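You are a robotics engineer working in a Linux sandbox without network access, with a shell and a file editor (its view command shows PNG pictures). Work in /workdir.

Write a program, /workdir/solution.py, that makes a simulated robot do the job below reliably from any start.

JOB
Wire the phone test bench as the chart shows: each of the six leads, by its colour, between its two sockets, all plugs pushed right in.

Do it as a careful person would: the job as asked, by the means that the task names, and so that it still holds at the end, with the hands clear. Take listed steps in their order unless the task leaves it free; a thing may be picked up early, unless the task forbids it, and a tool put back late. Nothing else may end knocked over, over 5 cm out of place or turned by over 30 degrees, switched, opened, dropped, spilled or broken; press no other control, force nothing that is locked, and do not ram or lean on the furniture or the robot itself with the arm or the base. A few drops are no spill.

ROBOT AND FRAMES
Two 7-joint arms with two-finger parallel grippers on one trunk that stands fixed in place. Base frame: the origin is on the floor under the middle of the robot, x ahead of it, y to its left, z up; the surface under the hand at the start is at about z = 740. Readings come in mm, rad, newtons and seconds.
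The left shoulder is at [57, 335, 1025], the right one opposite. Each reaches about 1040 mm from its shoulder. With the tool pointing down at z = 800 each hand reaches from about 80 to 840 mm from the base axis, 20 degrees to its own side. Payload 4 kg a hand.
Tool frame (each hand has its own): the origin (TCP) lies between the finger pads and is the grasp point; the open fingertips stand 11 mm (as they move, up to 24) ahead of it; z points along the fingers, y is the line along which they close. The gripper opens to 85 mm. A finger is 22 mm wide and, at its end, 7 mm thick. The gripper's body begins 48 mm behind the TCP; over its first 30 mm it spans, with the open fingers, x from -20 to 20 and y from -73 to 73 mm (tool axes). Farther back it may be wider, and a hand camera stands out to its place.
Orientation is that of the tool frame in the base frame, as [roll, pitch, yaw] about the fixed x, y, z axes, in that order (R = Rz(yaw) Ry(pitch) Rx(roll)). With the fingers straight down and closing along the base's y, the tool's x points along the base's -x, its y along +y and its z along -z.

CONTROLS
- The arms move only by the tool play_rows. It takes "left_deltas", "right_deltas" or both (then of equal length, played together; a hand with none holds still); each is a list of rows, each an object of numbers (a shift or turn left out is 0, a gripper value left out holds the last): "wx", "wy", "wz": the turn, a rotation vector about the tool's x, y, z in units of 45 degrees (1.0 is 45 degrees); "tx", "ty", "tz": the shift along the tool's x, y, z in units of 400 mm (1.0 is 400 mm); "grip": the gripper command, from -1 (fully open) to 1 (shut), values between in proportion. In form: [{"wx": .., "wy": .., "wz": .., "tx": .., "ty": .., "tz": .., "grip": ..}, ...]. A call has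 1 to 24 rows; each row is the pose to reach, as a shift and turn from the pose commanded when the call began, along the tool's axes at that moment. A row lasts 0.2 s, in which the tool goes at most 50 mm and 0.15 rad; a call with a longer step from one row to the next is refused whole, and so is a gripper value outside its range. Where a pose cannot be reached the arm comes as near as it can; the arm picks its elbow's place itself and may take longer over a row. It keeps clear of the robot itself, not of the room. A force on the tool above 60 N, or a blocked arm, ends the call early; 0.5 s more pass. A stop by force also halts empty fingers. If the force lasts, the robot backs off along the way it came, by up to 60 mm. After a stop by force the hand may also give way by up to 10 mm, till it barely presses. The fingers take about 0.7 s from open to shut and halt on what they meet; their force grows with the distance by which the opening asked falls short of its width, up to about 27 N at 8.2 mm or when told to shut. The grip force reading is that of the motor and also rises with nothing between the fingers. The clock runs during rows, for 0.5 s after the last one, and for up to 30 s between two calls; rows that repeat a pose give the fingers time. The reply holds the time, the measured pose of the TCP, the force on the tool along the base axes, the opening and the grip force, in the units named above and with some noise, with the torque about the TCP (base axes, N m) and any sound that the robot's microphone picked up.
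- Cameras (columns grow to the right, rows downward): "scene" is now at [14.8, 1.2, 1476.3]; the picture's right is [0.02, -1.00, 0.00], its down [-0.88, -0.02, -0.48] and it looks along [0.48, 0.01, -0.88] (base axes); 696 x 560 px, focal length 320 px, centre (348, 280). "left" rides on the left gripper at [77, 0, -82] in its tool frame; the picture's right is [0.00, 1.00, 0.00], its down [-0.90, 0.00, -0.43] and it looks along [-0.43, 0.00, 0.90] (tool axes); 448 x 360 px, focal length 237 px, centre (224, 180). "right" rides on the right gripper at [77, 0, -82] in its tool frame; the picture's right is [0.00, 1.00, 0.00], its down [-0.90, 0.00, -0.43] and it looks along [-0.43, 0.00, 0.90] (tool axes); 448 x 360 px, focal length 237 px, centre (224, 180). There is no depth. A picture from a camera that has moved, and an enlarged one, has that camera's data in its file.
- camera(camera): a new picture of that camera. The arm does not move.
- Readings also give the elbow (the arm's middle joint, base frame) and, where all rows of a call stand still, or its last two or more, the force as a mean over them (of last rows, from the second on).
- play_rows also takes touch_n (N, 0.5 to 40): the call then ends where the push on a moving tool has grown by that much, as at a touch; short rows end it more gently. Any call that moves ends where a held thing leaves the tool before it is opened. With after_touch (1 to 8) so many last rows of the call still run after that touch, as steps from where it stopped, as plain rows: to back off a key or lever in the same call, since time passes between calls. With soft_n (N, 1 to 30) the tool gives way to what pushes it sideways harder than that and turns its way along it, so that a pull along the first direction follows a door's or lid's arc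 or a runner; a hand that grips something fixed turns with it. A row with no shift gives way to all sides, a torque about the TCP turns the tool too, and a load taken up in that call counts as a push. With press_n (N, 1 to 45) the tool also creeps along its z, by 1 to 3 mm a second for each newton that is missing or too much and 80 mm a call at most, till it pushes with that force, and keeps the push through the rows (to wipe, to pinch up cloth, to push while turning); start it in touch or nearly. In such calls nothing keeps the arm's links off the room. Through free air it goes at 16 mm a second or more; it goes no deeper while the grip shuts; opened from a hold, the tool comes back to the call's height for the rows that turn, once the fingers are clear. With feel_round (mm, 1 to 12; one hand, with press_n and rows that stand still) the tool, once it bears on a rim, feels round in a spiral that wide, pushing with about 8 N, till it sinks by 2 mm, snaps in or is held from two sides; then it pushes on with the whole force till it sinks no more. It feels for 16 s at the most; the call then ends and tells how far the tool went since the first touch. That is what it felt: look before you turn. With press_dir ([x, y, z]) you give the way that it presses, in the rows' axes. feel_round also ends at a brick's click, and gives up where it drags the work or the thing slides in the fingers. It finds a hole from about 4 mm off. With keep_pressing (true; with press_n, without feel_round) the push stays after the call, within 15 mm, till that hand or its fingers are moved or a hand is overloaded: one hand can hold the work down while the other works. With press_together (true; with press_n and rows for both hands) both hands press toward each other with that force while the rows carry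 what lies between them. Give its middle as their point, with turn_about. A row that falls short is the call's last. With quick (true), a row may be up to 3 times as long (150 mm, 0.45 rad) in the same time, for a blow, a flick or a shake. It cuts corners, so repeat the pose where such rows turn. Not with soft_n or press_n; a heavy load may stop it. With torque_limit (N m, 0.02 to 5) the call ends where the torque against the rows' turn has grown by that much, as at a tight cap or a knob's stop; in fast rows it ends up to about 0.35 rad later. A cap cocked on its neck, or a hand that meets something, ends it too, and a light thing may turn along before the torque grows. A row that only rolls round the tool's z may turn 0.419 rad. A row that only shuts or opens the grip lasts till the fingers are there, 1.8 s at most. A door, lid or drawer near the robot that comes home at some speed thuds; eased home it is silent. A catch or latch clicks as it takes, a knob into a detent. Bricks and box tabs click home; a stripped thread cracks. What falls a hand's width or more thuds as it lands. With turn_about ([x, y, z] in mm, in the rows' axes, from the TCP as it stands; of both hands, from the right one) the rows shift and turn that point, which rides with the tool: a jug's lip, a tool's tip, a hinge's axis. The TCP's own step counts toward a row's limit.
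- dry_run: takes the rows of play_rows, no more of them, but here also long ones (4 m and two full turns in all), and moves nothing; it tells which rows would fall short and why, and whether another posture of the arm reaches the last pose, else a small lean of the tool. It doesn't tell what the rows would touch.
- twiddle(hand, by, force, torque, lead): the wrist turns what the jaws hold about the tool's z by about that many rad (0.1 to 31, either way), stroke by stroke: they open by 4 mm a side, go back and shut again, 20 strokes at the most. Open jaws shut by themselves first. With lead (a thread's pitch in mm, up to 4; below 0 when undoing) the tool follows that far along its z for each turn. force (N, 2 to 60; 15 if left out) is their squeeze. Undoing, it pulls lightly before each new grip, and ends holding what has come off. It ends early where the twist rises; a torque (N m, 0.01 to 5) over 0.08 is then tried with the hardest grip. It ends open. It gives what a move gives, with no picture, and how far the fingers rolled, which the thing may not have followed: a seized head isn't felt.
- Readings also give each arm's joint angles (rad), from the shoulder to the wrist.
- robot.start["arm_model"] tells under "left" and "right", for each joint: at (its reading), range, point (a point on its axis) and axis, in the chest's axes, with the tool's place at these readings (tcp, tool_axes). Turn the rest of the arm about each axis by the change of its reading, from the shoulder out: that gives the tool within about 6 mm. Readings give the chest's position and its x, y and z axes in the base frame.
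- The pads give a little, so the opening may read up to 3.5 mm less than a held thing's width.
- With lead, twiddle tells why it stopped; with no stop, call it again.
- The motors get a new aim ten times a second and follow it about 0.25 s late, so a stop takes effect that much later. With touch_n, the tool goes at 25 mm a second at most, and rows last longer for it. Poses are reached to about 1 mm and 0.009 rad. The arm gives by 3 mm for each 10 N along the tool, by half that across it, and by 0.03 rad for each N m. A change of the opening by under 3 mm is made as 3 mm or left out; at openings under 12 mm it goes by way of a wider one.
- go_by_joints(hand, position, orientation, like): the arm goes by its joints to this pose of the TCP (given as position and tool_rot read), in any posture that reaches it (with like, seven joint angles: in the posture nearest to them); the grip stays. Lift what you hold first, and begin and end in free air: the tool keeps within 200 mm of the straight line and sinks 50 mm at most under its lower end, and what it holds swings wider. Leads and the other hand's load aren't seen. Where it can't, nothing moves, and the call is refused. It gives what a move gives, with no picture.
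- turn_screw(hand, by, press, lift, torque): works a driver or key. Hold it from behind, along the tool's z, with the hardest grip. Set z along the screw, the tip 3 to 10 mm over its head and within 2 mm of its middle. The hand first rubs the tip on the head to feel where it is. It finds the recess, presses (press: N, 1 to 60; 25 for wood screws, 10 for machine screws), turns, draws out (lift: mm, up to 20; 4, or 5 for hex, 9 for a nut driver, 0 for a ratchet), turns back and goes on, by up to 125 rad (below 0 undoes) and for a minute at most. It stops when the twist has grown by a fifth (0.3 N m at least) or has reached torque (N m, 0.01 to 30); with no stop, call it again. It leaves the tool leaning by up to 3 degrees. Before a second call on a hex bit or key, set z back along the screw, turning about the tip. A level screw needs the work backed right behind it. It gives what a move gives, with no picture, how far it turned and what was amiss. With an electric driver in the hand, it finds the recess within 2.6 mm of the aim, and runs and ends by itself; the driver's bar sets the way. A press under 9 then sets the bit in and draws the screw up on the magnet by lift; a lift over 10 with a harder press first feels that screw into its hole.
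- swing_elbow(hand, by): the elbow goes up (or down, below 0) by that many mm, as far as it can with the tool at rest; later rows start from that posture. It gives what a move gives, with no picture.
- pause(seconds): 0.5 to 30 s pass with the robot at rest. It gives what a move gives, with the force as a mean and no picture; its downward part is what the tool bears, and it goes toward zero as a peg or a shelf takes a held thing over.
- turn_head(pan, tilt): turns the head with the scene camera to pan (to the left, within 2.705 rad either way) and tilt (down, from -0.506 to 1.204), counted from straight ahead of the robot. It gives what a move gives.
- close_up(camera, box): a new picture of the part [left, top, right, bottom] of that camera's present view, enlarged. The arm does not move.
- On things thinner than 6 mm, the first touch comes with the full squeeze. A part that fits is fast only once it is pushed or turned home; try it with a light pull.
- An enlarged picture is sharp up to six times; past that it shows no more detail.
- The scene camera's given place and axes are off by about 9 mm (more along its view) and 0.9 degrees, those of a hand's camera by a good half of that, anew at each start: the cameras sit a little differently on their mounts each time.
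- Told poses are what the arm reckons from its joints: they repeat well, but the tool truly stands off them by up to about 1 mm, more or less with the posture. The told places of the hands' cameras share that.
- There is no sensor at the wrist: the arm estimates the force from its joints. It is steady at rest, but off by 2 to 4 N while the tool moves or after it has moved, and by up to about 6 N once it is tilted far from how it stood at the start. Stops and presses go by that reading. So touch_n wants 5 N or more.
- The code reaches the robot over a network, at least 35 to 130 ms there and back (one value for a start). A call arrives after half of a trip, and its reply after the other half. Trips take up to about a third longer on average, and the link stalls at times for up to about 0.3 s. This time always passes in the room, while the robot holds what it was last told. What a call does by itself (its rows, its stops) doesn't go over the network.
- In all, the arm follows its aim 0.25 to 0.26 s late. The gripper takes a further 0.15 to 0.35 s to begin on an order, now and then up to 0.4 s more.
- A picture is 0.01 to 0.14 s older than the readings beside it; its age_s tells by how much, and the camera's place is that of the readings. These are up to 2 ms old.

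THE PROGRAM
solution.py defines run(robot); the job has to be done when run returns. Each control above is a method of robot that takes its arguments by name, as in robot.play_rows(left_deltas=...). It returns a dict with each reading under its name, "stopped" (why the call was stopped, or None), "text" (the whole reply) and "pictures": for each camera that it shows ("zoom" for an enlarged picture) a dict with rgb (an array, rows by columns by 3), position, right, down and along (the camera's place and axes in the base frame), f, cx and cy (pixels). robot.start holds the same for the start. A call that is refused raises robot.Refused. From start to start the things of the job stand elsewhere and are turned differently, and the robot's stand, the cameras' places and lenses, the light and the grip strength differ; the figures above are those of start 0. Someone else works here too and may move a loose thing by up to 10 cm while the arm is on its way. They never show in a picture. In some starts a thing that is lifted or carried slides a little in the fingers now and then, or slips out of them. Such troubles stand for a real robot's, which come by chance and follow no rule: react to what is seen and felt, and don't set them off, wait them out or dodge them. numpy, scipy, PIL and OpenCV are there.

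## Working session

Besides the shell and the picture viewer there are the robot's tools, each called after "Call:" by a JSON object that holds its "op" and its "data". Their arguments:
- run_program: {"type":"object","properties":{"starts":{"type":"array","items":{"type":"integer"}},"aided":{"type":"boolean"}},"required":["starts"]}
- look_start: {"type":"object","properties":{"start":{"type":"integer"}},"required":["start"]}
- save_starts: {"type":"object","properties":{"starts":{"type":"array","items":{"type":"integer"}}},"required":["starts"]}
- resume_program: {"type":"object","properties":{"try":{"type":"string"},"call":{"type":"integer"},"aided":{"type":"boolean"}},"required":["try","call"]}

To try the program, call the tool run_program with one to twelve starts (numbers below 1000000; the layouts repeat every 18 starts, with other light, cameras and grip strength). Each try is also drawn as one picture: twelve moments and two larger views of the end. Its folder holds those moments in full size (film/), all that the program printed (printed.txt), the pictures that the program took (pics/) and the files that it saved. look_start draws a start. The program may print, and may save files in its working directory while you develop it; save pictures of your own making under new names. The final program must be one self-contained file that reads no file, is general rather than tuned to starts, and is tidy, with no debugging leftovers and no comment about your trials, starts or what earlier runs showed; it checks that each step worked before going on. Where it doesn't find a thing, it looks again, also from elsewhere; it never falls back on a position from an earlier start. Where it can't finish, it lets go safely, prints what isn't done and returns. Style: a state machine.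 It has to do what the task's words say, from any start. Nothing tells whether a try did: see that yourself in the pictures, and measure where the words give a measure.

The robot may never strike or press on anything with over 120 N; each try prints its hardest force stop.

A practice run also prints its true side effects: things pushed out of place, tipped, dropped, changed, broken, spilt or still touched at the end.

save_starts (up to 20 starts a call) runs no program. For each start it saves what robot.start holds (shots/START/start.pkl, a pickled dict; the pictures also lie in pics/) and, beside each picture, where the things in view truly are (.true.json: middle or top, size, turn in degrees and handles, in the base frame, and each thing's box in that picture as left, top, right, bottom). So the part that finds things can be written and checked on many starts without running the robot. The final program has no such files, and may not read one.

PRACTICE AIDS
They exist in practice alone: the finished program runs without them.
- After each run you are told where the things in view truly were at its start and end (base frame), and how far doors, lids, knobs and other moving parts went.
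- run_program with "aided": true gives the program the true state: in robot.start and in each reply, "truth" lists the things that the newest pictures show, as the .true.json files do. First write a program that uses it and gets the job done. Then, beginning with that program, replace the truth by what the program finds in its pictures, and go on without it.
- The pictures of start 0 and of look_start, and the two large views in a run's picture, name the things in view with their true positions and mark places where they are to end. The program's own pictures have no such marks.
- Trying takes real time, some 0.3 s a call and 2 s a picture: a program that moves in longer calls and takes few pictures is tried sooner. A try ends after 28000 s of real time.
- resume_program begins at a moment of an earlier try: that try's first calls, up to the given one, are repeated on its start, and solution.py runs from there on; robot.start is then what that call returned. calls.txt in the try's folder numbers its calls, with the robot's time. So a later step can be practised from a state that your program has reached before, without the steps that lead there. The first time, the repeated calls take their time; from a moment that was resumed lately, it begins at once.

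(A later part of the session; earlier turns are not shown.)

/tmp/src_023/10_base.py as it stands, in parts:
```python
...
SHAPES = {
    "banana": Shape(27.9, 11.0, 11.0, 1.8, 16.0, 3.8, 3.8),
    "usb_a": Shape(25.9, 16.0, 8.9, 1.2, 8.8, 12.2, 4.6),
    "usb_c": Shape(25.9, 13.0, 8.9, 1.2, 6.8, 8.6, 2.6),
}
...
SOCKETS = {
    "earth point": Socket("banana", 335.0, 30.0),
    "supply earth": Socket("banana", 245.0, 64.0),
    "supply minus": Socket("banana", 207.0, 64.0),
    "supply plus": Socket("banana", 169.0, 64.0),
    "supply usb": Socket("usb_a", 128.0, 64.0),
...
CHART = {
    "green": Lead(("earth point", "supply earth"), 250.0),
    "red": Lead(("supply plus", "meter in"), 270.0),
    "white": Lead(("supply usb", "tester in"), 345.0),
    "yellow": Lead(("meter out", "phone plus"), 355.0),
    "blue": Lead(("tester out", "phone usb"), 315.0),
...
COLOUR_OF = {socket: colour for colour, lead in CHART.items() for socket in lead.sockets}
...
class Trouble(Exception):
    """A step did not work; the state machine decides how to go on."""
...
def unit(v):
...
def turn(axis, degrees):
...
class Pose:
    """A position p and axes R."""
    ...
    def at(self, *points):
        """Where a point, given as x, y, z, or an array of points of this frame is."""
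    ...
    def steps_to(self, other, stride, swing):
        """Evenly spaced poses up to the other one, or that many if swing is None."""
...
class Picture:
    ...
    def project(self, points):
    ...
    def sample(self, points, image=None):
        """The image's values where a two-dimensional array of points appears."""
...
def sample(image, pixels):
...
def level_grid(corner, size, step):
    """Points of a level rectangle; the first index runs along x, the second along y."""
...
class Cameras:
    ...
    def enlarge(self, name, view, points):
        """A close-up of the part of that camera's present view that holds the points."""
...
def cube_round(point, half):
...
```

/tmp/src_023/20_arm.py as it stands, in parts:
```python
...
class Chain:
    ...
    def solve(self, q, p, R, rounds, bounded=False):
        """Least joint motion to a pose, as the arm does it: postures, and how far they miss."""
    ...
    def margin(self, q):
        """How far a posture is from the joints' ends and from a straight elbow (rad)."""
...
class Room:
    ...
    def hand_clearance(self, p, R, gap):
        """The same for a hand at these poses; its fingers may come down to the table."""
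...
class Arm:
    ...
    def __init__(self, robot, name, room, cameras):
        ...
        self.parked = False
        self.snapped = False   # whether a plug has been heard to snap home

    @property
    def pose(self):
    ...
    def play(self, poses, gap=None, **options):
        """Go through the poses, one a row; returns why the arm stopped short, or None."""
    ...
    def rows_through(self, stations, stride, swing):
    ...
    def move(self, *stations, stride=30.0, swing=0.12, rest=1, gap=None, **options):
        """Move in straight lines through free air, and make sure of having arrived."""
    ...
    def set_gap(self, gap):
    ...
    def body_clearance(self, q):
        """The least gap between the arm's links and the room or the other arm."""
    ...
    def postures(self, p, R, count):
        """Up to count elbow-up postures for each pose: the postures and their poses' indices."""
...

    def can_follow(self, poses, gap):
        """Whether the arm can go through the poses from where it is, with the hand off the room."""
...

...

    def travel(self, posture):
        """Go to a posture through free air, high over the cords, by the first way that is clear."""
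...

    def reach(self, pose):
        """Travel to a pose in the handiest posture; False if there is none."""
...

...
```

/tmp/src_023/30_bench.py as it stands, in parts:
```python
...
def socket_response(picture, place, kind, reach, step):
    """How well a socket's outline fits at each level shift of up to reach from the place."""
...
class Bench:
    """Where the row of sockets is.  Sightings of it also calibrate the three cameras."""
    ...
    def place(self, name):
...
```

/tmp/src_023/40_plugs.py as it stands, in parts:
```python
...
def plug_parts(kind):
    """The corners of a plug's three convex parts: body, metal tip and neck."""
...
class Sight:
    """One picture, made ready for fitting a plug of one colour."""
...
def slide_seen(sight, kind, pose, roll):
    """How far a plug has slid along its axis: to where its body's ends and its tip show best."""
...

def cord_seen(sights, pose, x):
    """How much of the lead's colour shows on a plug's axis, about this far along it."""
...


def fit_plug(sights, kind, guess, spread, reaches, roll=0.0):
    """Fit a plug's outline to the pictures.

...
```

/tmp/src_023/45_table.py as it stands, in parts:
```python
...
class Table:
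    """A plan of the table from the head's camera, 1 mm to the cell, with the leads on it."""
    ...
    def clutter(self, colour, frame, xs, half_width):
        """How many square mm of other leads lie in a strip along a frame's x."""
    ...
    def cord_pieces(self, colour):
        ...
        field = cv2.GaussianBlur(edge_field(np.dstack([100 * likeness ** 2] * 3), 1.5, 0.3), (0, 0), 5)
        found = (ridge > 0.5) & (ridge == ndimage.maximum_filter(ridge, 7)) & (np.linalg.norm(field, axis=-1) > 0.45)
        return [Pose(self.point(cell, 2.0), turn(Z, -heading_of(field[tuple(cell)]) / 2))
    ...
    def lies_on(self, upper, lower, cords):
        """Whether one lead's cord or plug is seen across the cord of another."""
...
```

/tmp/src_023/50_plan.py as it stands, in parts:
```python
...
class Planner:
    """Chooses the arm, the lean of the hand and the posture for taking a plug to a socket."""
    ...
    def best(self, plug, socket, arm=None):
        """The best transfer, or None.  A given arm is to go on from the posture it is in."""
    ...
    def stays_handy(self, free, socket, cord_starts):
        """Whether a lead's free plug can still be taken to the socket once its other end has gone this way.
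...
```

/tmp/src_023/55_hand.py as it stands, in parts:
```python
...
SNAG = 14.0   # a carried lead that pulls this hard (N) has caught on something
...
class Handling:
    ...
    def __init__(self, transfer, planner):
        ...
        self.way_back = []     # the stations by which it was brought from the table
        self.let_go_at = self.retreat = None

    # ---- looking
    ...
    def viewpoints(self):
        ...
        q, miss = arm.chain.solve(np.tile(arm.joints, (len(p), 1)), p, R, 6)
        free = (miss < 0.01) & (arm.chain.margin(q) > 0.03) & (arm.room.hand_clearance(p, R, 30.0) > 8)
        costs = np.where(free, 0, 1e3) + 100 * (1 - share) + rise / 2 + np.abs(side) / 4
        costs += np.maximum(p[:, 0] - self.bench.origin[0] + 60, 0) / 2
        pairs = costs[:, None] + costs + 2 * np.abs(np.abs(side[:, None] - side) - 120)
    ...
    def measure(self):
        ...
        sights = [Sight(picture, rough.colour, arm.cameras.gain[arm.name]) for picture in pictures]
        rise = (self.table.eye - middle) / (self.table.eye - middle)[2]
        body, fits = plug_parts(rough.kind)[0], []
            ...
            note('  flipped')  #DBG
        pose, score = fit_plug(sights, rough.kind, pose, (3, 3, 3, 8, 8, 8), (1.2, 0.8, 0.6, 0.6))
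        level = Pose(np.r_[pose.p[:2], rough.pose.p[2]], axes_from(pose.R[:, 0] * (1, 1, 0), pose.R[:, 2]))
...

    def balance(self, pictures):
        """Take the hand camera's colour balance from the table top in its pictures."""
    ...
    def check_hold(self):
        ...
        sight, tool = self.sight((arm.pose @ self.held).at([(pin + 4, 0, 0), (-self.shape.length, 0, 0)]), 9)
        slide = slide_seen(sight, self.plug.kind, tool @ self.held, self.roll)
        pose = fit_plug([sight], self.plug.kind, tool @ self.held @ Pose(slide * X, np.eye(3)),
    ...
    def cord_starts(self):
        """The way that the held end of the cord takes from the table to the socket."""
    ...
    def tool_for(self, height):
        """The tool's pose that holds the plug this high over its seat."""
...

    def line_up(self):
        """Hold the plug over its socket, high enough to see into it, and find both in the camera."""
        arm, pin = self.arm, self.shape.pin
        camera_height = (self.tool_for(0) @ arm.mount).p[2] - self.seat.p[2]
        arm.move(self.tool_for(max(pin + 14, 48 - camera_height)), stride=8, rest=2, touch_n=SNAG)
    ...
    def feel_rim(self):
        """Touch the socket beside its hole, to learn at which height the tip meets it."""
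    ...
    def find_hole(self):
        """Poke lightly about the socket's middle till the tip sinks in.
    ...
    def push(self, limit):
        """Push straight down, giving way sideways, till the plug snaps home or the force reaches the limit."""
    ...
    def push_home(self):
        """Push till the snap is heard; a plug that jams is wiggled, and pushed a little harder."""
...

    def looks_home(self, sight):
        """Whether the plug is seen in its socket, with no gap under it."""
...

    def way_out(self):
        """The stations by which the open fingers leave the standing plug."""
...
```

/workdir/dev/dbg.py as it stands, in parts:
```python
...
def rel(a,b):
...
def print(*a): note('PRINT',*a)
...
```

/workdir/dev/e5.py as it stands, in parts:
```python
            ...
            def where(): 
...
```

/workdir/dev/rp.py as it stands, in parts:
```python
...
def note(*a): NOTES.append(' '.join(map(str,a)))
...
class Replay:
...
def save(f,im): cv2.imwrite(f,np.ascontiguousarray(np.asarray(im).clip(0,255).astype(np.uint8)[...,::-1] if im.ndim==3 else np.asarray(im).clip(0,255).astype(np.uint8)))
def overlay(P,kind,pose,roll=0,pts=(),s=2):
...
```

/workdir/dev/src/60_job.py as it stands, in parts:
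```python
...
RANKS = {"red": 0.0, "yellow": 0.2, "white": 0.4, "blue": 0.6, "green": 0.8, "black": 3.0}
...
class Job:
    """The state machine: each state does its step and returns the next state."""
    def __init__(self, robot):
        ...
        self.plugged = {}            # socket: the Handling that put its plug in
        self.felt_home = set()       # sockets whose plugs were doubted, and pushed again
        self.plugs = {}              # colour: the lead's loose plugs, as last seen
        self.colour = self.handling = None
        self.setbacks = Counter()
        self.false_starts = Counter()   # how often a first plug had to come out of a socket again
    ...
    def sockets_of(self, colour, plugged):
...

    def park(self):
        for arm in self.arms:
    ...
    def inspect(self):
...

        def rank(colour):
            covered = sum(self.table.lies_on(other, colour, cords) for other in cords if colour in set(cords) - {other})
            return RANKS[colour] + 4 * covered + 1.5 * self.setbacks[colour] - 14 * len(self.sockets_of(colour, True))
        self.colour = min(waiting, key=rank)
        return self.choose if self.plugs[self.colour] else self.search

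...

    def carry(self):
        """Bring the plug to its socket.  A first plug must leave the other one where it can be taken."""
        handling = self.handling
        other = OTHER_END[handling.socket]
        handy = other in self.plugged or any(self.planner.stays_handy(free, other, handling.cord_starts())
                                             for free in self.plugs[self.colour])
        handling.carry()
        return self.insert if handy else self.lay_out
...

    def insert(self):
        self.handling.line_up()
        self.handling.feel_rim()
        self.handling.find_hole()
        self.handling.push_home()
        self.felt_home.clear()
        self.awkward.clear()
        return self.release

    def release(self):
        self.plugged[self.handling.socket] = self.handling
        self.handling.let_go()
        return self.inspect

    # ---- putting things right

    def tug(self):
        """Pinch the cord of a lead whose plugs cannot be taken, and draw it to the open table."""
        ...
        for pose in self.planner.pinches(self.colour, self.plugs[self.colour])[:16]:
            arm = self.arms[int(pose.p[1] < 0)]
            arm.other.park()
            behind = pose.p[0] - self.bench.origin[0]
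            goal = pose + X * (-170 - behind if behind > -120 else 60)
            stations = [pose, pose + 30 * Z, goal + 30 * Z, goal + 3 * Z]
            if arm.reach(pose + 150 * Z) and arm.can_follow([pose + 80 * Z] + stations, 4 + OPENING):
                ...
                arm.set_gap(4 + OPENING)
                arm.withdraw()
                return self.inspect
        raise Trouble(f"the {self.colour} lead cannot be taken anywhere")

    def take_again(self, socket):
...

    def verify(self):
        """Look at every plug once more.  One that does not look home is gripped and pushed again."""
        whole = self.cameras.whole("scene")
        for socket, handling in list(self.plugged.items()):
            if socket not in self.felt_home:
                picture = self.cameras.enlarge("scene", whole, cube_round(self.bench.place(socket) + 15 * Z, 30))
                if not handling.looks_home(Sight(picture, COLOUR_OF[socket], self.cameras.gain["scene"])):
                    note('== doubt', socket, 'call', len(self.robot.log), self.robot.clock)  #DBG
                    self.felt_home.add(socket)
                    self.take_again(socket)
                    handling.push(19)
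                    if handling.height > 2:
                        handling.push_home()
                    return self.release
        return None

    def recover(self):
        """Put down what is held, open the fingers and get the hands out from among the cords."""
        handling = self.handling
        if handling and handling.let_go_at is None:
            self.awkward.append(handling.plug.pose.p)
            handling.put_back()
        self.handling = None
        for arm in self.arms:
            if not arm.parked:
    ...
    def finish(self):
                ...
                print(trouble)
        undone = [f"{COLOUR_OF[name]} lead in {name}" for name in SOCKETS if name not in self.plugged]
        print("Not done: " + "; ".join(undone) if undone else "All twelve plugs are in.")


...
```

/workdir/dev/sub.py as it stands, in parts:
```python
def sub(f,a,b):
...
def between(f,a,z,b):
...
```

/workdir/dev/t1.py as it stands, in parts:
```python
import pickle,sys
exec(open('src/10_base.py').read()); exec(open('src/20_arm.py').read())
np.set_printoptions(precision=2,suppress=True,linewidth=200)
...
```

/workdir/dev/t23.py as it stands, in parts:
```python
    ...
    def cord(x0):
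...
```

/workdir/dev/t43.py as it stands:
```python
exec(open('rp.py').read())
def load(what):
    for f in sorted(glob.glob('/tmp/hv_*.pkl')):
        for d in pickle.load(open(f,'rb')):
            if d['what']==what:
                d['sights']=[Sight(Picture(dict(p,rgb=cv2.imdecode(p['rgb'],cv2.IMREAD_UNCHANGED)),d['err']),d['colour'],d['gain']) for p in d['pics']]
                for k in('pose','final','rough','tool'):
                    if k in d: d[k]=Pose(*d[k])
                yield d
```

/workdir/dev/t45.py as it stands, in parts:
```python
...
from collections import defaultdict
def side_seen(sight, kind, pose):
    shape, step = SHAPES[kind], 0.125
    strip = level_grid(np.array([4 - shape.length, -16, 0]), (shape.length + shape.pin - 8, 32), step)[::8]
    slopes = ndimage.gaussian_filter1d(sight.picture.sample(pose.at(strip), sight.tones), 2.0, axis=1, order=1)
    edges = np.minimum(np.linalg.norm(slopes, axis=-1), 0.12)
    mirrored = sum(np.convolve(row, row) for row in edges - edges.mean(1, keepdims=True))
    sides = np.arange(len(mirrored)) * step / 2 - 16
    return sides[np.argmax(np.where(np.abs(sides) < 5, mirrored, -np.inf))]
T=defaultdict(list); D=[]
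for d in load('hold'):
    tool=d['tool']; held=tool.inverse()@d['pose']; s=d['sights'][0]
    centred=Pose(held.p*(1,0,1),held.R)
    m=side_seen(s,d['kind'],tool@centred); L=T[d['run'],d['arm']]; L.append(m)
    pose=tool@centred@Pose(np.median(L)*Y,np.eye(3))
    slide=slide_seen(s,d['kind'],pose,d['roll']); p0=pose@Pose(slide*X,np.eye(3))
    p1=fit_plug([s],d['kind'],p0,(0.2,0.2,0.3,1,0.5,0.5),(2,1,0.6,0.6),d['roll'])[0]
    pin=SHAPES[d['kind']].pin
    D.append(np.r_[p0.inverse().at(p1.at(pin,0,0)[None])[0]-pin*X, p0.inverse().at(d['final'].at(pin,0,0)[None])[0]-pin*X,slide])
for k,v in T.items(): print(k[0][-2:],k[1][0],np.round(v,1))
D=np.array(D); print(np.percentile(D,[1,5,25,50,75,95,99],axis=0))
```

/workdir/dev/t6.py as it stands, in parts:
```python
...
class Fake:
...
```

```bash
cd /workdir/dev; cat > t47.py <<'E'
exec(open('t43.py').read())
def cord_seen2(sights, pose, x, T):
    body, strip = (pose.at(level_grid(np.array([middle - 1.5, -3, 0]), (3, 6), 0.5)) for middle in (-13, x))
    shares = []
    for sight in sights:
        shine = sight.picture.sample(strip, sight.tones).mean(-1) - sight.picture.sample(body, sight.tones).mean()
        shares.append(cv2.blur(sight.picture.sample(strip, sight.likeness) * (shine < T), (4, 1)).max(1))
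    return np.mean(shares)
R=[]
for d in load('measure'):
    L=SHAPES[d['kind']].length; p=d['final']
    R.append((d['run'][-2:],d['call'],d['colour'],[cord_seen2(d['sights'],p,-L-12.5,T)-cord_seen2(d['sights'],p,12.5,T) for T in (1,1.5,2,3,99)]))
    if d['run'][-2:]=='77' and d['call'] in (990,1005): save(f"/tmp/m{d['call']}.png",np.hstack([overlay(s.picture,d['kind'],p,s=1) for s in d['sights']]))
for c in CHART:
    print(c); print(np.sort([x[3] for x in R if x[2]==c],0)[:4].T)
cv2.imwrite('/tmp/a.png',np.vstack([cv2.imread(f'/tmp/m{i}.png') for i in (990,1005)]))
E
python3 t47.py
```

```text
green
[[0.58 0.97 0.97 0.99]
 [0.58 0.97 0.97 0.99]
 [0.58 0.97 0.97 0.99]
 [0.58 0.97 0.97 0.99]
 [0.58 0.97 0.97 0.99]]
red
[[0.37 0.5  0.5  0.81]
 [0.37 0.5  0.5  0.81]
 [0.37 0.5  0.5  0.81]
 [0.37 0.5  0.5  0.81]
 [0.37 0.5  0.5  0.81]]
white
[[0.84 0.89 0.92 0.95]
 [0.84 0.89 0.92 0.95]
 [0.84 0.89 0.92 0.95]
 [0.84 0.89 0.92 0.95]
 [0.84 0.89 0.92 0.95]]
yellow
[[0.97 0.97 0.98 0.98]
 [0.97 0.97 0.98 0.98]
 [0.97 0.97 0.98 0.98]
 [0.97 0.97 0.98 0.98]
 [0.97 0.97 0.98 0.98]]
blue
[[0.62 0.7  1.   1.  ]
 [0.62 0.7  1.   1.  ]
 [0.62 0.7  1.   1.  ]
 [0.62 0.7  1.   1.  ]
 [0.62 0.7  1.   1.  ]]
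black
[[-0.17 -0.01  0.9   0.97]
 [-0.17 -0.01  0.95  0.97]
 [-0.17 -0.01  0.94  0.97]
 [-0.17 -0.01  0.9   0.92]
 [-0.12 -0.01  0.81  0.82]]
```

View /tmp/a.png

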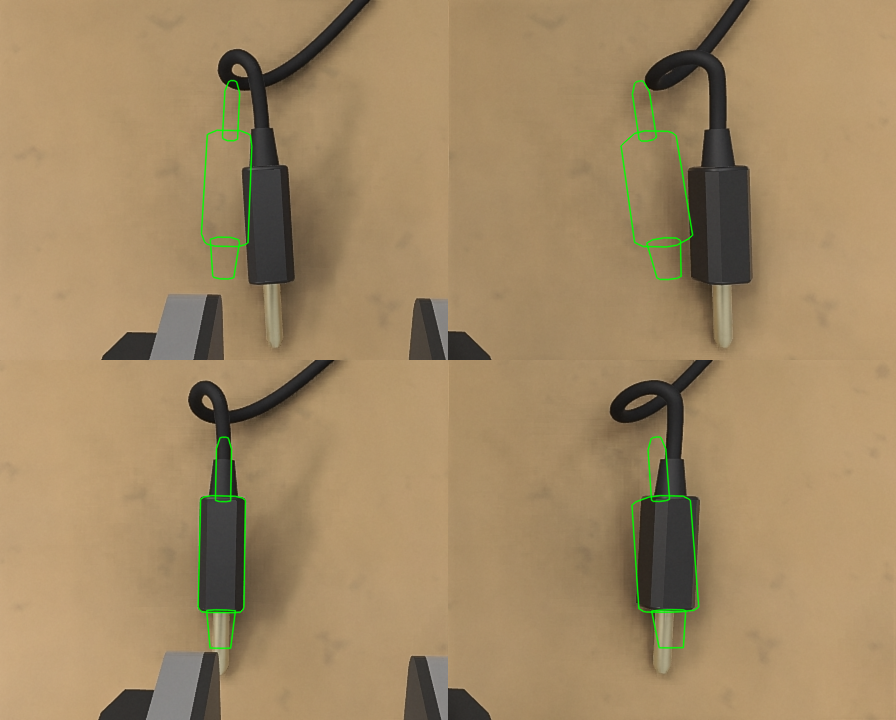

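```bash
cd /workdir/dev; cat > t47.py <<'E'
exec(open('t43.py').read())
def cord_seen2(sights, pose, x, T):
    body, strip = (pose.at(level_grid(np.array([middle - 1.5, -3, 0]), (3, 6), 0.5)) for middle in (-13, x))
    shares = []
    for sight in sights:
        shine = sight.picture.sample(strip, sight.tones).mean(-1) - sight.picture.sample(body, sight.tones).mean()
        shares.append(cv2.blur(sight.picture.sample(strip, sight.likeness) * (shine < T), (4, 1)).max(1))
    return np.mean(shares)
R=[]
for d in load('measure'):
    L=SHAPES[d['kind']].length; p=d['final']
    m=lambda x,T:cord_seen2(d['sights'],p,-L-x,T)-cord_seen2(d['sights'],p,x,T)
    R.append((d['run'][-2:],d['call'],d['colour'],[m(6,99),m(6,2),(m(6,99)+m(12.5,99))/2,(m(6,2)+m(12.5,2))/2]))
for c in CHART:
    print(c); print(np.sort([x[3] for x in R if x[2]==c],0)[:5].T)
E
python3 t47.py
```

```text
green
[[0.99 1.   1.   1.   1.  ]
 [0.99 1.   1.   1.   1.  ]
 [0.79 0.98 0.99 0.99 1.  ]
 [0.79 0.98 0.99 0.99 1.  ]]
red
[[0.21 0.56 0.98 1.   1.  ]
 [0.21 0.56 0.98 1.   1.  ]
 [0.53 0.61 0.68 0.75 0.91]
 [0.53 0.61 0.68 0.75 0.91]]
white
[[0.   0.   0.   0.   0.  ]
 [0.   0.   0.   0.   0.  ]
 [0.43 0.48 0.5  0.5  0.5 ]
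 [0.43 0.48 0.5  0.5  0.5 ]]
yellow
[[0.87 0.97 0.99 0.99 1.  ]
 [0.87 0.97 0.99 0.99 1.  ]
 [0.94 0.97 0.98 0.99 0.99]
 [0.94 0.97 0.98 0.99 0.99]]
blue
[[0.97 1.   1.   1.   1.  ]
 [0.97 1.   1.   1.   1.  ]
 [0.81 0.85 0.98 1.   1.  ]
 [0.81 0.85 0.98 1.   1.  ]]
black
[[-0.9   0.    0.84  0.85  0.86]
 [-1.    0.    0.97  0.98  0.98]
 [-0.51 -0.01  0.84  0.84  0.86]
 [-0.58 -0.01  0.96  0.97  0.98]]
```

```bash
cd /workdir/dev; cat sub.py; cat t36.py | head -40; cat t37.py | head -30; cat > t48.py <<'E'
import re,glob,numpy as np
R=[]
for f in sorted(glob.glob('/workdir/runs/02[0-3]_*/notes.txt')):
    cur=None;last=None
    for l in open(f):
        if l.startswith('== '): cur=l.split('[')[0]
        if l.startswith('  push'):
            m=re.match(r'\s+push (\S+) \[(.*?)\] \[(.*?)\] (\w+)',l); last=(-float(m[2].split()[0]),float(m[3].split()[2]),m[4])
        elif last and not l.startswith('  '):
            if last[2]=='True': R.append((last[0],last[1],f.split('/')[-2],cur0))
            last=None
        if l.startswith('  push'): cur0=cur
R.sort(reverse=True); print(len(R)); 
for r in R[:16]: print(r)
print(np.percentile([r[0] for r in R],[1,10,50,90,97]))
E
python3 t48.py
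```

```text
def sub(f,a,b):
    f='/workdir/dev/src/'+f; s=open(f).read(); assert s.count(a)==1,(f,s.count(a),a); open(f,'w').write(s.replace(a,b))
def between(f,a,z,b):
    f='/workdir/dev/src/'+f; s=open(f).read(); i=s.index(a); j=s.index(z,i+1) if z else len(s); open(f,'w').write(s[:i]+b+s[j:])
exec(open('setup.py').read())
s=int(sys.argv[1]); J=setup(s); print('start',s,J.bench.origin)
first=sys.argv[2].replace('_',' '); other=OTHER_END[first]
J.room.furnish(J.bench.origin,[first]); L=CHART[COLOUR_OF[first]].length
for r in (L-SOCKETS[first].z, 0.8*(L-SOCKETS[first].z)):
  print('r',r)
  for h in range(110,255,12):
    p=J.bench.origin+(0,SOCKETS[first].y,5)+r*turn(Z,h)[:,0]
    row=[]
    for dh in (-30,-15,0,15,30):
        plug=Plug(COLOUR_OF[first],SOCKETS[other].kind,Pose(p,turn(Z,h+dh)),1)
        t=J.planner.best(plug,other); row.append('   --    ' if t is None else f'{t.arm.name[0]}{t.lean}/{heading_of(-t.seat.R[:,2]):4.0f}/{t.cost:.0f}'.replace(' ','').ljust(9))
    print(h,(p-J.bench.origin).round()[:2],' '.join(row))
exec(open('setup.py').read())
for s in map(int,sys.argv[1:]):
  J=setup(s); print('start',s,J.bench.origin)
  for sock in SOCKETS:
    if sock=='x': continue
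    J.room.furnish(J.bench.origin,[])
    side=SOCKETS[OTHER_END[sock]].y-SOCKETS[sock].y
    row=[]
    for sd in (side,-side):
        J.planner.offered={c:[] for c in CHART}; t0=time.time()
        sp=next(J.planner.laying_spots(sock,sd),None)
        row.append((None if sp is None else (sp-J.bench.origin).round()[:2].tolist(), None if sp is None else (J.planner.offered[COLOUR_OF[sock]][0]-J.bench.origin).round()[:2].tolist(), round(time.time()-t0,1)))
    print(sock,row)
433
(2.84, 16.3, '022_start59', '== unplug black call 821 1549.2\n')
(2.21, 23.5, '023_start43', '== black phone minus right 45 1.4 ')
(2.19, 14.4, '023_start55', '== black phone minus right 45 3.0 ')
(2.16, 14.2, '021_start53', '== blue phone usb right 45 1.3 ')
(1.8, 14.6, '021_start45', '== blue phone usb right 45 1.5 ')
(1.64, 17.0, '022_start39', '== yellow meter out right 45 1.3 ')
(1.54, 14.3, '022_start44', '== black supply minus right 45 1.7 ')
(1.52, 16.2, '021_start38', '== blue phone usb right 45 1.4 ')
(1.28, 15.0, '021_start45', '== black phone minus right 45 1.6 ')
(1.26, 14.6, '021_start56', '== blue phone usb right 45 1.3 ')
(1.18, 15.6, '022_start50', '== yellow meter out right 45 1.7 ')
(1.17, 14.9, '020_start33', '== blue phone usb right 53 2.3 ')
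(1.15, 14.1, '021_start53', '== yellow phone plus right 45 1.5 ')
(1.05, 14.8, '023_start77', '== yellow meter out right 37 2.3 ')
(0.82, 14.4, '021_start56', '== black phone minus right 45 1.5 ')
(0.79, 15.1, '023_start77', '== blue tester out left 37 2.0 ')
[-2.4844 -0.62   -0.12    0.21    1.054 ]
```

```bash
cd /workdir/dev; cat > t48.py <<'E'
import re,glob,numpy as np
R=[]
for f in sorted(glob.glob('/workdir/runs/02[0-3]_*/notes.txt')):
    cur=None;last=None;wig=0
    for l in open(f):
        if l.startswith('  wiggle'): wig+=1
        if l.startswith('  push'):
            m=re.match(r'\s+push (\S+) \[(.*?)\] \[(.*?)\] (\w+)',l); last=(-float(m[2].split()[0]),float(m[3].split()[2]),m[4]); cur0=cur
        elif last and not l.startswith('  '):
            if wig: R.append((last[0],last[1],last[2],wig,f.split('/')[-2],cur0))
            last=None;wig=0
        if l.startswith('== '): cur=l.split('[')[0].strip()
R.sort(reverse=True); print(len(R)); 
for r in R: print(*r)
E
python3 t48.py; cat setup.py
```

```text
74
8.1 10.6 False 19 023_start48 == yellow meter out right 30 2.4
7.51 17.7 False 11 020_start35 == yellow meter out right 45 1.7
3.12 7.0 False 8 022_start44 == blue phone usb right 61 3.3
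3.02 4.7 False 24 023_start43 == blue phone usb right 45 2.2
2.94 20.2 False 16 020_start30 == white tester in left 45 1.4
2.84 16.3 True 1 022_start59 == unplug black call 821 1549.2
2.73 26.8 False 16 020_start30 == blue phone usb right 45 1.5
2.21 23.5 True 8 023_start43 == black phone minus right 45 1.4
2.19 14.4 True 1 023_start55 == black phone minus right 45 3.0
2.16 14.2 True 2 021_start53 == blue phone usb right 45 1.3
2.06 24.1 False 6 023_start55 == doubt phone minus call 657 1242.1
1.54 14.3 True 7 022_start44 == black supply minus right 45 1.7
1.52 16.2 True 2 021_start38 == blue phone usb right 45 1.4
1.45 30.2 False 24 022_start44 == black supply minus right 45 1.3
1.28 15.0 True 1 021_start45 == black phone minus right 45 1.6
1.26 14.6 True 2 021_start56 == blue phone usb right 45 1.3
1.17 14.9 True 1 020_start33 == blue phone usb right 53 2.3
1.15 14.1 True 4 021_start53 == yellow phone plus right 45 1.5
1.05 14.8 True 2 023_start77 == yellow meter out right 37 2.3
0.82 14.4 True 7 021_start56 == black phone minus right 45 1.5
0.79 15.1 True 10 023_start77 == blue tester out left 37 2.0
0.62 14.1 True 7 021_start53 == black phone minus right 45 1.6
0.58 15.6 True 2 020_start30 == yellow phone plus right 45 1.7
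0.58 15.1 True 8 020_start25 == white tester in left 30 2.5
0.45 14.4 True 2 020_start25 == blue phone usb right 45 1.6
0.35 15.3 True 4 023_start68 == yellow phone plus left 37 1.7
0.26 15.8 True 8 021_start45 == white supply usb right 45 1.2
0.23 15.3 True 10 020_start25 == yellow meter out right 45 1.4
0.16 14.8 True 1 021_start41 == green earth point left 45 2.6
0.11 15.0 True 8 023_start55 == white supply usb right 37 1.7
0.09 14.3 True 3 022_start50 == yellow phone plus left 45 1.2
-0.04 14.9 True 2 023_start49 == green earth point left 30 2.9
-0.06 14.9 True 8 020_start28 == white supply usb right 45 1.3
-0.08 16.9 True 2 020_start28 == blue tester out right 45 1.4
-0.09 16.2 True 7 020_start33 == yellow phone plus left 37 1.8
-0.13 16.9 True 3 022_start37 == red meter in left 37 1.8
-0.25 14.3 True 2 023_start55 == red meter in left 37 1.8
-0.27 16.3 True 6 023_start54 == white tester in left 45 1.3
-0.29 15.1 True 6 022_start59 == blue tester out left 30 2.6
-0.34 14.4 True 2 021_start53 == green earth point left 30 2.9
-0.35 14.8 True 1 022_start44 == red meter in left 45 1.2
-0.38 15.8 True 1 022_start59 == yellow meter out right 37 2.6
-0.42 14.9 True 4 022_start59 == yellow phone plus left 45 1.3
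-0.46 15.0 True 2 021_start56 == green earth point left 30 3.4
-0.49 16.7 True 16 023_start68 == blue phone usb left 37 4.3
-0.49 16.1 True 23 022_start50 == blue phone usb left 45 1.6
-0.5 15.2 True 1 023_start68 == red meter in left 45 1.2
-0.53 15.2 True 2 020_start32 == green earth point left 45 3.0
-0.54 16.2 True 2 022_start42 == red meter in left 37 2.0
-0.55 15.0 True 2 022_start59 == white tester in left 45 1.3
-0.59 17.6 True 7 021_start53 == yellow meter out right 37 1.9
-0.62 15.7 True 2 022_start37 == white tester in left 45 1.6
-0.77 14.5 True 6 023_start54 == black supply minus right 45 1.3
-0.78 15.5 True 2 021_start71 == green supply earth left 45 1.2
-0.81 16.3 True 8 020_start33 == white tester in left 45 1.4
-0.82 14.1 True 8 020_start28 == white tester in left 45 1.4
-1.04 14.2 True 6 023_start49 == yellow meter out right 45 1.4
-1.06 16.5 True 4 022_start59 == red meter in left 45 1.2
-1.07 14.3 True 14 021_start45 == white tester in left 45 1.4
-1.27 15.3 True 7 022_start59 == black phone minus left 45 1.9
-1.28 15.2 True 2 022_start42 == red supply plus right 45 1.4
-1.37 15.6 True 16 021_start53 == blue tester out right 37 1.9
-1.44 14.4 True 2 023_start51 == green earth point left 37 2.2
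-1.8 14.3 True 2 022_start50 == white supply usb right 45 1.3
-1.94 14.4 True 15 023_start68 == white supply usb right 45 1.2
-2.05 5.4 True 3 023_start49 == blue tester out right 45 1.3
-2.05 5.1 True 15 020_start24 == white supply usb right 45 1.3
-2.09 8.8 True 2 022_start50 == blue tester out right 45 1.3
-2.45 23.6 False 24 023_start77 == red meter in left 45 1.3
-2.58 7.3 False 12 023_start43 == black phone minus right 53 1.9
-3.53 6.6 True 12 023_start52 == white tester in left 45 1.3
-3.72 8.5 True 14 023_start55 == white tester in left 45 1.7
-4.11 7.2 True 2 020_start25 == yellow phone plus right 30 3.8
-5.08 7.3 True 2 023_start68 == white tester in left 45 1.4
exec(open('t6.py').read().split("for s in range(18)")[0])
def put(a,q):
    p,R=a.chain.forward(q)[:2]
    a.reading=dict(a.reading,**{a.name+'_joint angles':q,a.name+'_position':p,a.name+'_tool_rot':Rotation.from_matrix(R).as_euler('xyz')}); a.aim=a.pose
def note(*a): pass
def setup(s):
    d=data[s]; robot=Fake(d); robot.start=d['start']; J=Job(robot); J.bench=Bench(J.cameras); J.table=Table(J.cameras,J.bench); J.planner=Planner(J.arms,J.room,J.bench,J.table); J.cameras.error=d['error']; J.bench.origin=d['origin']
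    J.table.look(); J.room.furnish(J.bench.origin,[])
    for a in J.arms: put(a,PARKING); a.parked=True
    return J
```

```bash
cd /workdir/dev; cat > e20.py <<'E'
exec(open('/workdir/dev/sub.py').read())
# 1, 2: seeing
between('40_plugs.py','def cord_seen(','def fit_plug(','''def side_seen(sight, kind, pose):
    """How far to its side a held plug is: to the line that mirrors it and the fingers best."""
    shape, step = SHAPES[kind], 0.125
    strip = level_grid(np.array([4 - shape.length, -16, 0]), (shape.length + shape.pin - 8, 32), step)[::8]
    slopes = ndimage.gaussian_filter1d(sight.picture.sample(pose.at(strip), sight.tones), 2.0, axis=1, order=1)
    edges = np.minimum(np.linalg.norm(slopes, axis=-1), 0.12)
    mirrored = sum(np.convolve(row, row) for row in edges - edges.mean(1, keepdims=True))
    sides = np.arange(len(mirrored)) * step / 2 - 16
    return sides[np.argmax(np.where(np.abs(sides) < 5, mirrored, -np.inf))]


def is_reversed(sights, kind, pose):
    """Whether more of the lead's colour shows at the tip's end of a plug than at the cord's end."""
    def colour_at(x):
        strip = pose.at(level_grid(np.array([x - 1.5, -3, 0]), (3, 6), 0.5))
        return np.mean([cv2.blur(sight.picture.sample(strip, sight.likeness), (4, 1)).max(1) for sight in sights])

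    return np.mean([colour_at(x) - colour_at(-SHAPES[kind].length - x) for x in (6, 12.5)]) > 0.2


''')
between('55_hand.py','''        rise = (self.table.eye - middle)''','''        pose, score = fit_plug(sights, rough.kind, pose, (3, 3, 3, 8''','''        pose = self.match(sights, rough.pose)
        if is_reversed(sights, rough.kind, pose):
            pose = self.match(sights, rough.pose @ Pose(-self.shape.length * X, turn(Z, 180)))
            note('  flipped')  #DBG
''')
sub('55_hand.py','''    def balance(self, pictures):''','''    def match(self, sights, lying):
        """The plug's best fit among poses that look alike from the head: flat, or propped up on a cord."""
        kind, middle, fits = self.plug.kind, lying.at(-12, 0, 0), []
        rise = (self.table.eye - middle) / (self.table.eye - middle)[2]
        for height, pitch in ((0, 0), (5, 15), (12, 5), (14, 35), (26, 20), (40, 45)):
            for roll in (0, 45) if kind == "banana" else (0, 45, -45, 90):
                guess = Pose(middle + height * rise, lying.R @ turn(Y, pitch) @ turn(X, roll))
                pose, score = fit_plug(sights, kind, guess @ Pose(12 * X, np.eye(3)),
                                       (8, 8, 8, 15, 15, 15), (7, 5, 3.5, 2.5, 1.5, 1))
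                under_table = self.bench.origin[2] - pose.at(plug_parts(kind)[0])[:, 2].min()
                fits.append((score - 0.1 * max(under_table - 1, 0) - 0.04 * bool(roll), pose))
            if height and max(score for score, _ in fits) > 0.8:
                break
        return max(fits, key=lambda fit: fit[0])[1]

    def balance(self, pictures):''')
between('55_hand.py','''        slide = slide_seen(sight''','''    def carry(self):''','''        centred = Pose(self.held.p * (1, 0, 1), self.held.R)
        arm.middles.append(side_seen(sight, self.plug.kind, tool @ centred))
        centred += np.median(arm.middles) * centred.R[:, 1]
        old = self.held  #DBG
        self.held = centred + slide_seen(sight, self.plug.kind, tool @ centred, self.roll) * centred.R[:, 0]
        note('  hold', rel(old, self.held)[:3], round(arm.middles[-1], 1), arm.gap, arm.force)  #DBG

''')
sub('20_arm.py','''        self.snapped = False   # whether a plug has been heard to snap home
''','''        self.snapped = False   # whether a plug has been heard to snap home
        self.middles = []      # how far to the side the camera has seen the middle of the jaws
''')
# 3
sub('55_hand.py','''        free = (miss < 0.01) & (arm.chain.margin(q) > 0.03) & (arm.room.hand_clearance(p, R, 30.0) > 8)
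''','''        free = (miss < 0.01) & (arm.chain.margin(q) > 0.03) & (arm.room.hand_clearance(p, R, 30.0) > 8)
        free &= arm.body_clearance(q) > 0
''')
# 4
sub('45_table.py','''        found = (ridge > 0.5) & (ridge == ndimage.maximum_filter(ridge, 7)) & (np.linalg.norm(field, axis=-1) > 0.45)''','''        found = (ridge > 0.25) & (ridge == ndimage.maximum_filter(ridge, 7)) & (np.linalg.norm(field, axis=-1) > 0.3)''')
# 5, 6
between('20_arm.py','    def can_follow(','    def travel(','''    def can_follow(self, poses, gap=None, start=None):
        """Whether the arm can go through the poses, from where it is or from a posture.

        With the fingers' gap given, the hand has to keep off the room as well.
        """
        q = self.joints if start is None else start
        for pose in poses:
            q, miss = self.chain.solve(q, pose.p, pose.R, 3)
            if (miss > 0.01 or self.chain.margin(q) < 0.02 or self.body_clearance(q) < 0
                    or gap and self.room.hand_clearance(pose.p, pose.R, gap) < 1):
                return False
        return True

    def withdraw(self):
        """Draw the fingers back out of any loop of cord, feeling for a snag, but never in under the leads."""
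        back = unit(np.minimum(-self.aim.R[:, 2], (0, 1, 1)))
        for direction in (back, unit(back + Z), Z):
            goal = self.aim + 90 * direction
            if self.can_follow(self.aim.steps_to(goal, 4, None), self.gap):
                stop = self.play(self.rows_through([goal], 5, 0.1), touch_n=9)
                note('  withdraw', direction, stop, self.force)  #DBG
                if not stop:
                    return

''')
between('20_arm.py','    def reach(','    def park(','''    def reach(self, pose, *onward):
        """Travel to a pose, in the handiest posture that can go on through some stations; False if there is none."""
        q = self.postures(pose.p[None], pose.R[None], 60)[0]
        if not len(q) or self.room.hand_clearance(pose.p, pose.R, 85.0) < 25:
            return False
        path = [step for a, b in zip((pose,) + onward, onward) for step in a.steps_to(b, 40, 0.2)]
        effort = np.abs(q - self.joints).max(1) - 2 * np.minimum(self.chain.margin(q), 0.3)
        for posture in q[np.argsort(effort)]:
            if self.body_clearance(posture) > 15 and self.can_follow(path, start=posture):
                try:
                    self.travel(posture)
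                except Trouble:
                    return False
                return True
        return False

''')
sub('55_hand.py','''        arm.withdraw()
        self.retreat = arm.joints
''','''        arm.withdraw()
''')
sub('55_hand.py','''        self.let_go_at = self.retreat = None
''','''        self.let_go_at = None  # the tool's pose when it let go of the plug in its socket
''')
sub('55_hand.py','''        arm = self.arm
        arm.travel(self.retreat)
        arm.set_gap(self.width + 12)
        arm.move(*self.way_out()[::-1], self.let_go_at, stride=8, rest=2, touch_n=9)
''','''        arm, stations = self.arm, self.way_out()[::-1] + [self.let_go_at]
        starts = [stations[0] + shift for shift in (-90 * stations[0].R[:, 2], (-50, 0, 70), (-30, 0, 120))]
        if not any(arm.reach(start, *stations) for start in starts):
            raise Trouble(f"the {arm.name} arm cannot get back to {self.socket}")
        arm.set_gap(self.width + 12)
        arm.move(*stations, stride=8, rest=2, touch_n=9)
''')
# 9
sub('55_hand.py','''    def line_up(self):
        """Hold the plug over its socket, high enough to see into it, and find both in the camera."""
        arm, pin = self.arm, self.shape.pin
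        camera_height''','''    def step_over(self):
        """Come to the socket from above, so as not to sweep another lead's cord onto it."""
        stations = [self.arm.aim + 35 * Z, self.tool_for(65)]
        if self.arm.can_follow(self.arm.rows_through(stations + [self.tool_for(30)], 20, 0.1), self.width):
            self.arm.move(*stations, stride=8, rest=0, touch_n=SNAG)

    def line_up(self):
        """Hold the plug over its socket, high enough to see into it, and find both in the camera."""
        arm, pin = self.arm, self.shape.pin
        camera_height''')
sub('60_job.py','''    def insert(self):
        self.handling.line_up()
        self.handling.feel_rim()
        self.handling.find_hole()
        self.handling.push_home()
        self.felt_home.clear()
''','''    def insert(self):
        """Plug in.  A cord that runs close by the socket is stepped over, or else pushed aside on the next try."""
        handling = self.handling
        self.tries[handling.socket] += 1
        crowded = self.table.clutter(self.colour, Pose(handling.seat.p, np.eye(3)), (-20, 8), 10) > 15
        note('  crowd', round(self.table.clutter(self.colour, Pose(handling.seat.p, np.eye(3)), (-20, 8), 10)), self.tries[handling.socket])  #DBG
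        if crowded == self.tries[handling.socket] % 2:
            handling.step_over()
        handling.line_up()
        handling.feel_rim()
        handling.find_hole()
        handling.push_home()
        if handling.height > 2 and self.tries[handling.socket] < 4:
            raise Trouble(f"something is caught under the plug in {handling.socket}")
        del self.tries[handling.socket]
        self.felt_home.clear()
''')
sub('60_job.py','''        self.felt_home = set()       # sockets whose plugs were doubted, and pushed again
''','''        self.tries = Counter()       # socket: how often in a row a plug has been brought to it
        self.doubts = Counter()      # socket: how often in a row its plug has not looked home
        self.felt_home = set()       # sockets whose plugs were doubted, and pushed again
''')
# 10
sub('60_job.py','''        self.colour = self.handling = None
''','''        self.covered = {}            # colour: how many other leads lie across that one
        self.colour = self.handling = None
''')
between('60_job.py','''
        def rank(colour):''','''        return self.choose if''','''        self.covered = {colour: sum(self.table.lies_on(other, colour, cords) for other in set(cords) - {colour})
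                        if colour in cords else 0 for colour in waiting}
        self.colour = min(waiting, key=lambda colour: RANKS[colour] + 4 * self.covered[colour]
                          + 1.5 * self.setbacks[colour] - 14 * len(self.sockets_of(colour, True)))
''')
sub('60_job.py','''        """Bring the plug to its socket.  A first plug must leave the other one where it can be taken."""
''','''        """Bring the plug to its socket.  A first plug must leave the other one free, and where it can be taken."""
''')
sub('60_job.py','''        handy = other in self.plugged or any(self.planner.stays_handy(free, other, handling.cord_starts())
                                             for free in self.plugs[self.colour])
''','''        handy = other in self.plugged or not self.covered[self.colour] and any(
            self.planner.stays_handy(free, other, handling.cord_starts()) for free in self.plugs[self.colour])
''')
# 11
between('55_hand.py','    def looks_home(','    def way_out(','''    def gap_seen(self, sight):
        """How high over its seat the plug is seen: infinite if it is not found, None if the socket is bare."""
        home, kind = Pose(self.bench.place(self.socket), self.seat.R), self.plug.kind
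        fits = [fit_plug([sight], kind, home + gap * Z, (2, 0.3, 0.3, 5, 0.5, 0.5), (2, 1.2, 0.8, 0.8), self.roll)
                for gap in (0, 3, 6)]
        pose, score = fits[np.argmax([score + 0.05 * (i == 0) for i, (_, score) in enumerate(fits)])]
        bare = socket_response(sight.picture, home.p, kind, 1.2, 0.2).max()
        note('  seated', self.socket, round(pose.p[2] - home.p[2], 1), round(score, 2), round(bare, 2), [(round(float(p.p[2] - home.p[2]), 1), round(s, 2)) for p, s in fits])  #DBG
        if score > 0.35 * bare:
            return pose.p[2] - home.p[2]
        return None if bare > 0.7 else np.inf

''')
between('60_job.py','    def verify(','    def recover(','''    def verify(self):
        """Look at every plug once more.  One that does not look home is gripped and pushed again."""
        whole = self.cameras.whole("scene")
        for socket, handling in list(self.plugged.items()):
            if socket in self.felt_home or self.doubts[socket] == 3:
                continue
            picture = self.cameras.enlarge("scene", whole, cube_round(self.bench.place(socket) + 15 * Z, 30))
            gap = handling.gap_seen(Sight(picture, COLOUR_OF[socket], self.cameras.gain["scene"]))
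            if gap is None:
                del self.plugged[socket]
                return self.inspect
            if gap > 2.5:
                note('== doubt', socket, 'call', len(self.robot.log), self.robot.clock)  #DBG
                self.doubts[socket] += 1
                self.take_again(socket)
                handling.push(19)
                if handling.height > 2:
                    handling.push_home()
                self.felt_home.add(socket)
                return self.release
            del self.doubts[socket]
        return None

''')
sub('60_job.py','''        self.plugged[self.handling.socket] = self.handling
''','''        self.plugged[self.handling.socket] = self.handling
        del self.doubts[self.handling.socket]
''')
sub('60_job.py','''for name in SOCKETS if name not in self.plugged]
        print(''','''for name in SOCKETS
                  if name not in self.plugged or self.doubts[name]]
        print(''')
E
python3 e20.py && ./build.sh && grep -h seated ../runs/02[0-3]*/notes.txt | awk '{print $4,$5,$6}' | python3 -c "
import sys,numpy as np
a=np.array([[float(x) for x in l.split()] for l in sys.stdin]);print(len(a));print(a[np.argsort(-a[:,2])[:8]]);print(a[np.argsort(a[:,1])[:8]]);print(a[np.argsort(-a[:,0])[:12]])"
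```

```text
built
441
[[ 0.4   0.07  0.92]
 [-0.7   0.94  0.65]
 [-0.3   0.42  0.62]
 [ 1.4   0.45  0.62]
 [ 0.2   0.33  0.62]
 [ 0.4   0.92  0.62]
 [ 1.1   0.23  0.61]
 [ 1.4   0.44  0.61]]
[[ 0.4   0.07  0.92]
 [-0.4   0.12  0.42]
 [-0.6   0.19  0.47]
 [ 0.9   0.21  0.39]
 [ 0.4   0.21  0.23]
 [ 1.1   0.23  0.61]
 [ 1.4   0.24  0.59]
 [ 1.5   0.25  0.6 ]]
[[3.6  0.42 0.44]
 [3.   0.4  0.35]
 [2.8  0.73 0.37]
 [1.5  0.25 0.6 ]
 [1.5  0.29 0.59]
 [1.4  0.91 0.57]
 [1.4  0.44 0.61]
 [1.4  0.24 0.59]
 [1.4  0.35 0.59]
 [1.4  0.45 0.62]
 [1.3  0.42 0.55]
 [1.2  0.41 0.51]]
```

```bash
cd /workdir/dev; cat pw.py; cat > tl.py <<'E'
# tables(run): yields (note line, Table, bench, plugged-so-far) for every chosen transfer
exec(open('rp.py').read())
import re
def tables(run):
    L=pickle.load(open('/workdir/runs/'+run+'/log.pkl','rb')); R=Replay(L,10**9); job=Job(R); job.bench=Bench(job.cameras)
    job.cameras.error=L['error']; job.bench.origin=L['origin']; job.bench.yaw=L['yaw']; job.bench.offsets=L['offsets']
    job.table=Table(job.cameras,job.bench); job.planner=Planner(job.arms,job.room,job.bench,job.table)
    log=L['log']; looks=[i for i in range(len(log)-3) if log[i][0]=='camera' and log[i][1]['camera']=='scene' and all(log[i+k][0]=='close_up' for k in(1,2,3))]
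    def look(i): R.log=[0]*i; job.table.look()
    look(looks[1])
    for l in open('/workdir/runs/'+run+'/notes.txt'):
        m=re.match(r'== (\w+) (\w+ \w+) (left|right) .*call (\d+)',l)
        if m and m[1] in CHART:
            i=max(k for k in looks if k<int(m[4])); look(i); job.looked=i
            yield m[1],m[2],int(m[4]),job,l
E
cat > t49.py <<'E'
exec(open('tl.py').read())
for run in sys.argv[1:]:
    out=[]
    for colour,socket,call,job,l in tables(run):
        c=job.table.clutter(colour,Pose(job.bench.place(socket),np.eye(3)),(-20,8),10)
        if c>3 or socket=='phone minus': out.append(f'{socket}:{c:.0f}')
    print(run,', '.join(out),flush=True)
E
time python3 t49.py $(cd ../runs; ls -d 023_*) 
```

```text
# python3 pw.py run a b k : the k-th picture of every table look (scene) between calls a and b
exec(open('pv.py').read().split("if __name__")[0])
run=sys.argv[1]; a,b,k=map(int,sys.argv[2:5])
L=pickle.load(open('/workdir/runs/'+run+'/log.pkl','rb'))['log']
ids=[i+k for i in range(a,min(b,len(L))) if L[i][0]=='camera' and L[i][1]['camera']=='scene']
sheet(pics(run,ids))
023_start43 phone minus:54, phone minus:57
023_start46 supply usb:100, phone minus:0, phone usb:12
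023_start47 phone minus:0
023_start48 supply usb:110, phone minus:0
023_start49 phone minus:0
023_start51 supply usb:10, phone minus:1
023_start52 phone minus:14
023_start54 phone minus:5
023_start55 phone minus:54, phone minus:47
023_start62 supply usb:97, phone minus:55
023_start68 phone minus:0
023_start77 meter in:34, meter in:18, phone minus:0
real	1m38.978s
user	1m33.815s
sys	0m4.240s
```

```bash
cd /workdir/dev; cat > t50.py <<'E'
exec(open('tl.py').read())
ims=[]
for run,sock in [('023_start46','supply usb'),('023_start48','supply usb'),('023_start62','supply usb'),('023_start77','meter in'),('023_start62','phone minus'),('023_start52','phone minus')]:
    for colour,socket,call,job,l in tables(run):
        if socket==sock:
            P=pic(job,job.looked+(3 if abs(SOCKETS[sock].y)<150 else 2)); c=P.project(job.bench.place(sock)).astype(int)
            im=np.pad(P.rgb,((100,100),(100,100),(0,0)))[c[1]:c[1]+200,c[0]:c[0]+200]; im=cv2.resize(im,None,fx=2,fy=2,interpolation=cv2.INTER_CUBIC); cv2.circle(im,(200,200),3,(255,0,255),-1); ims.append(im); break
save('/tmp/a.png',np.vstack([np.hstack(ims[:3]),np.hstack(ims[3:])]))
E
python3 t50.py
```

```text
(no output)
```

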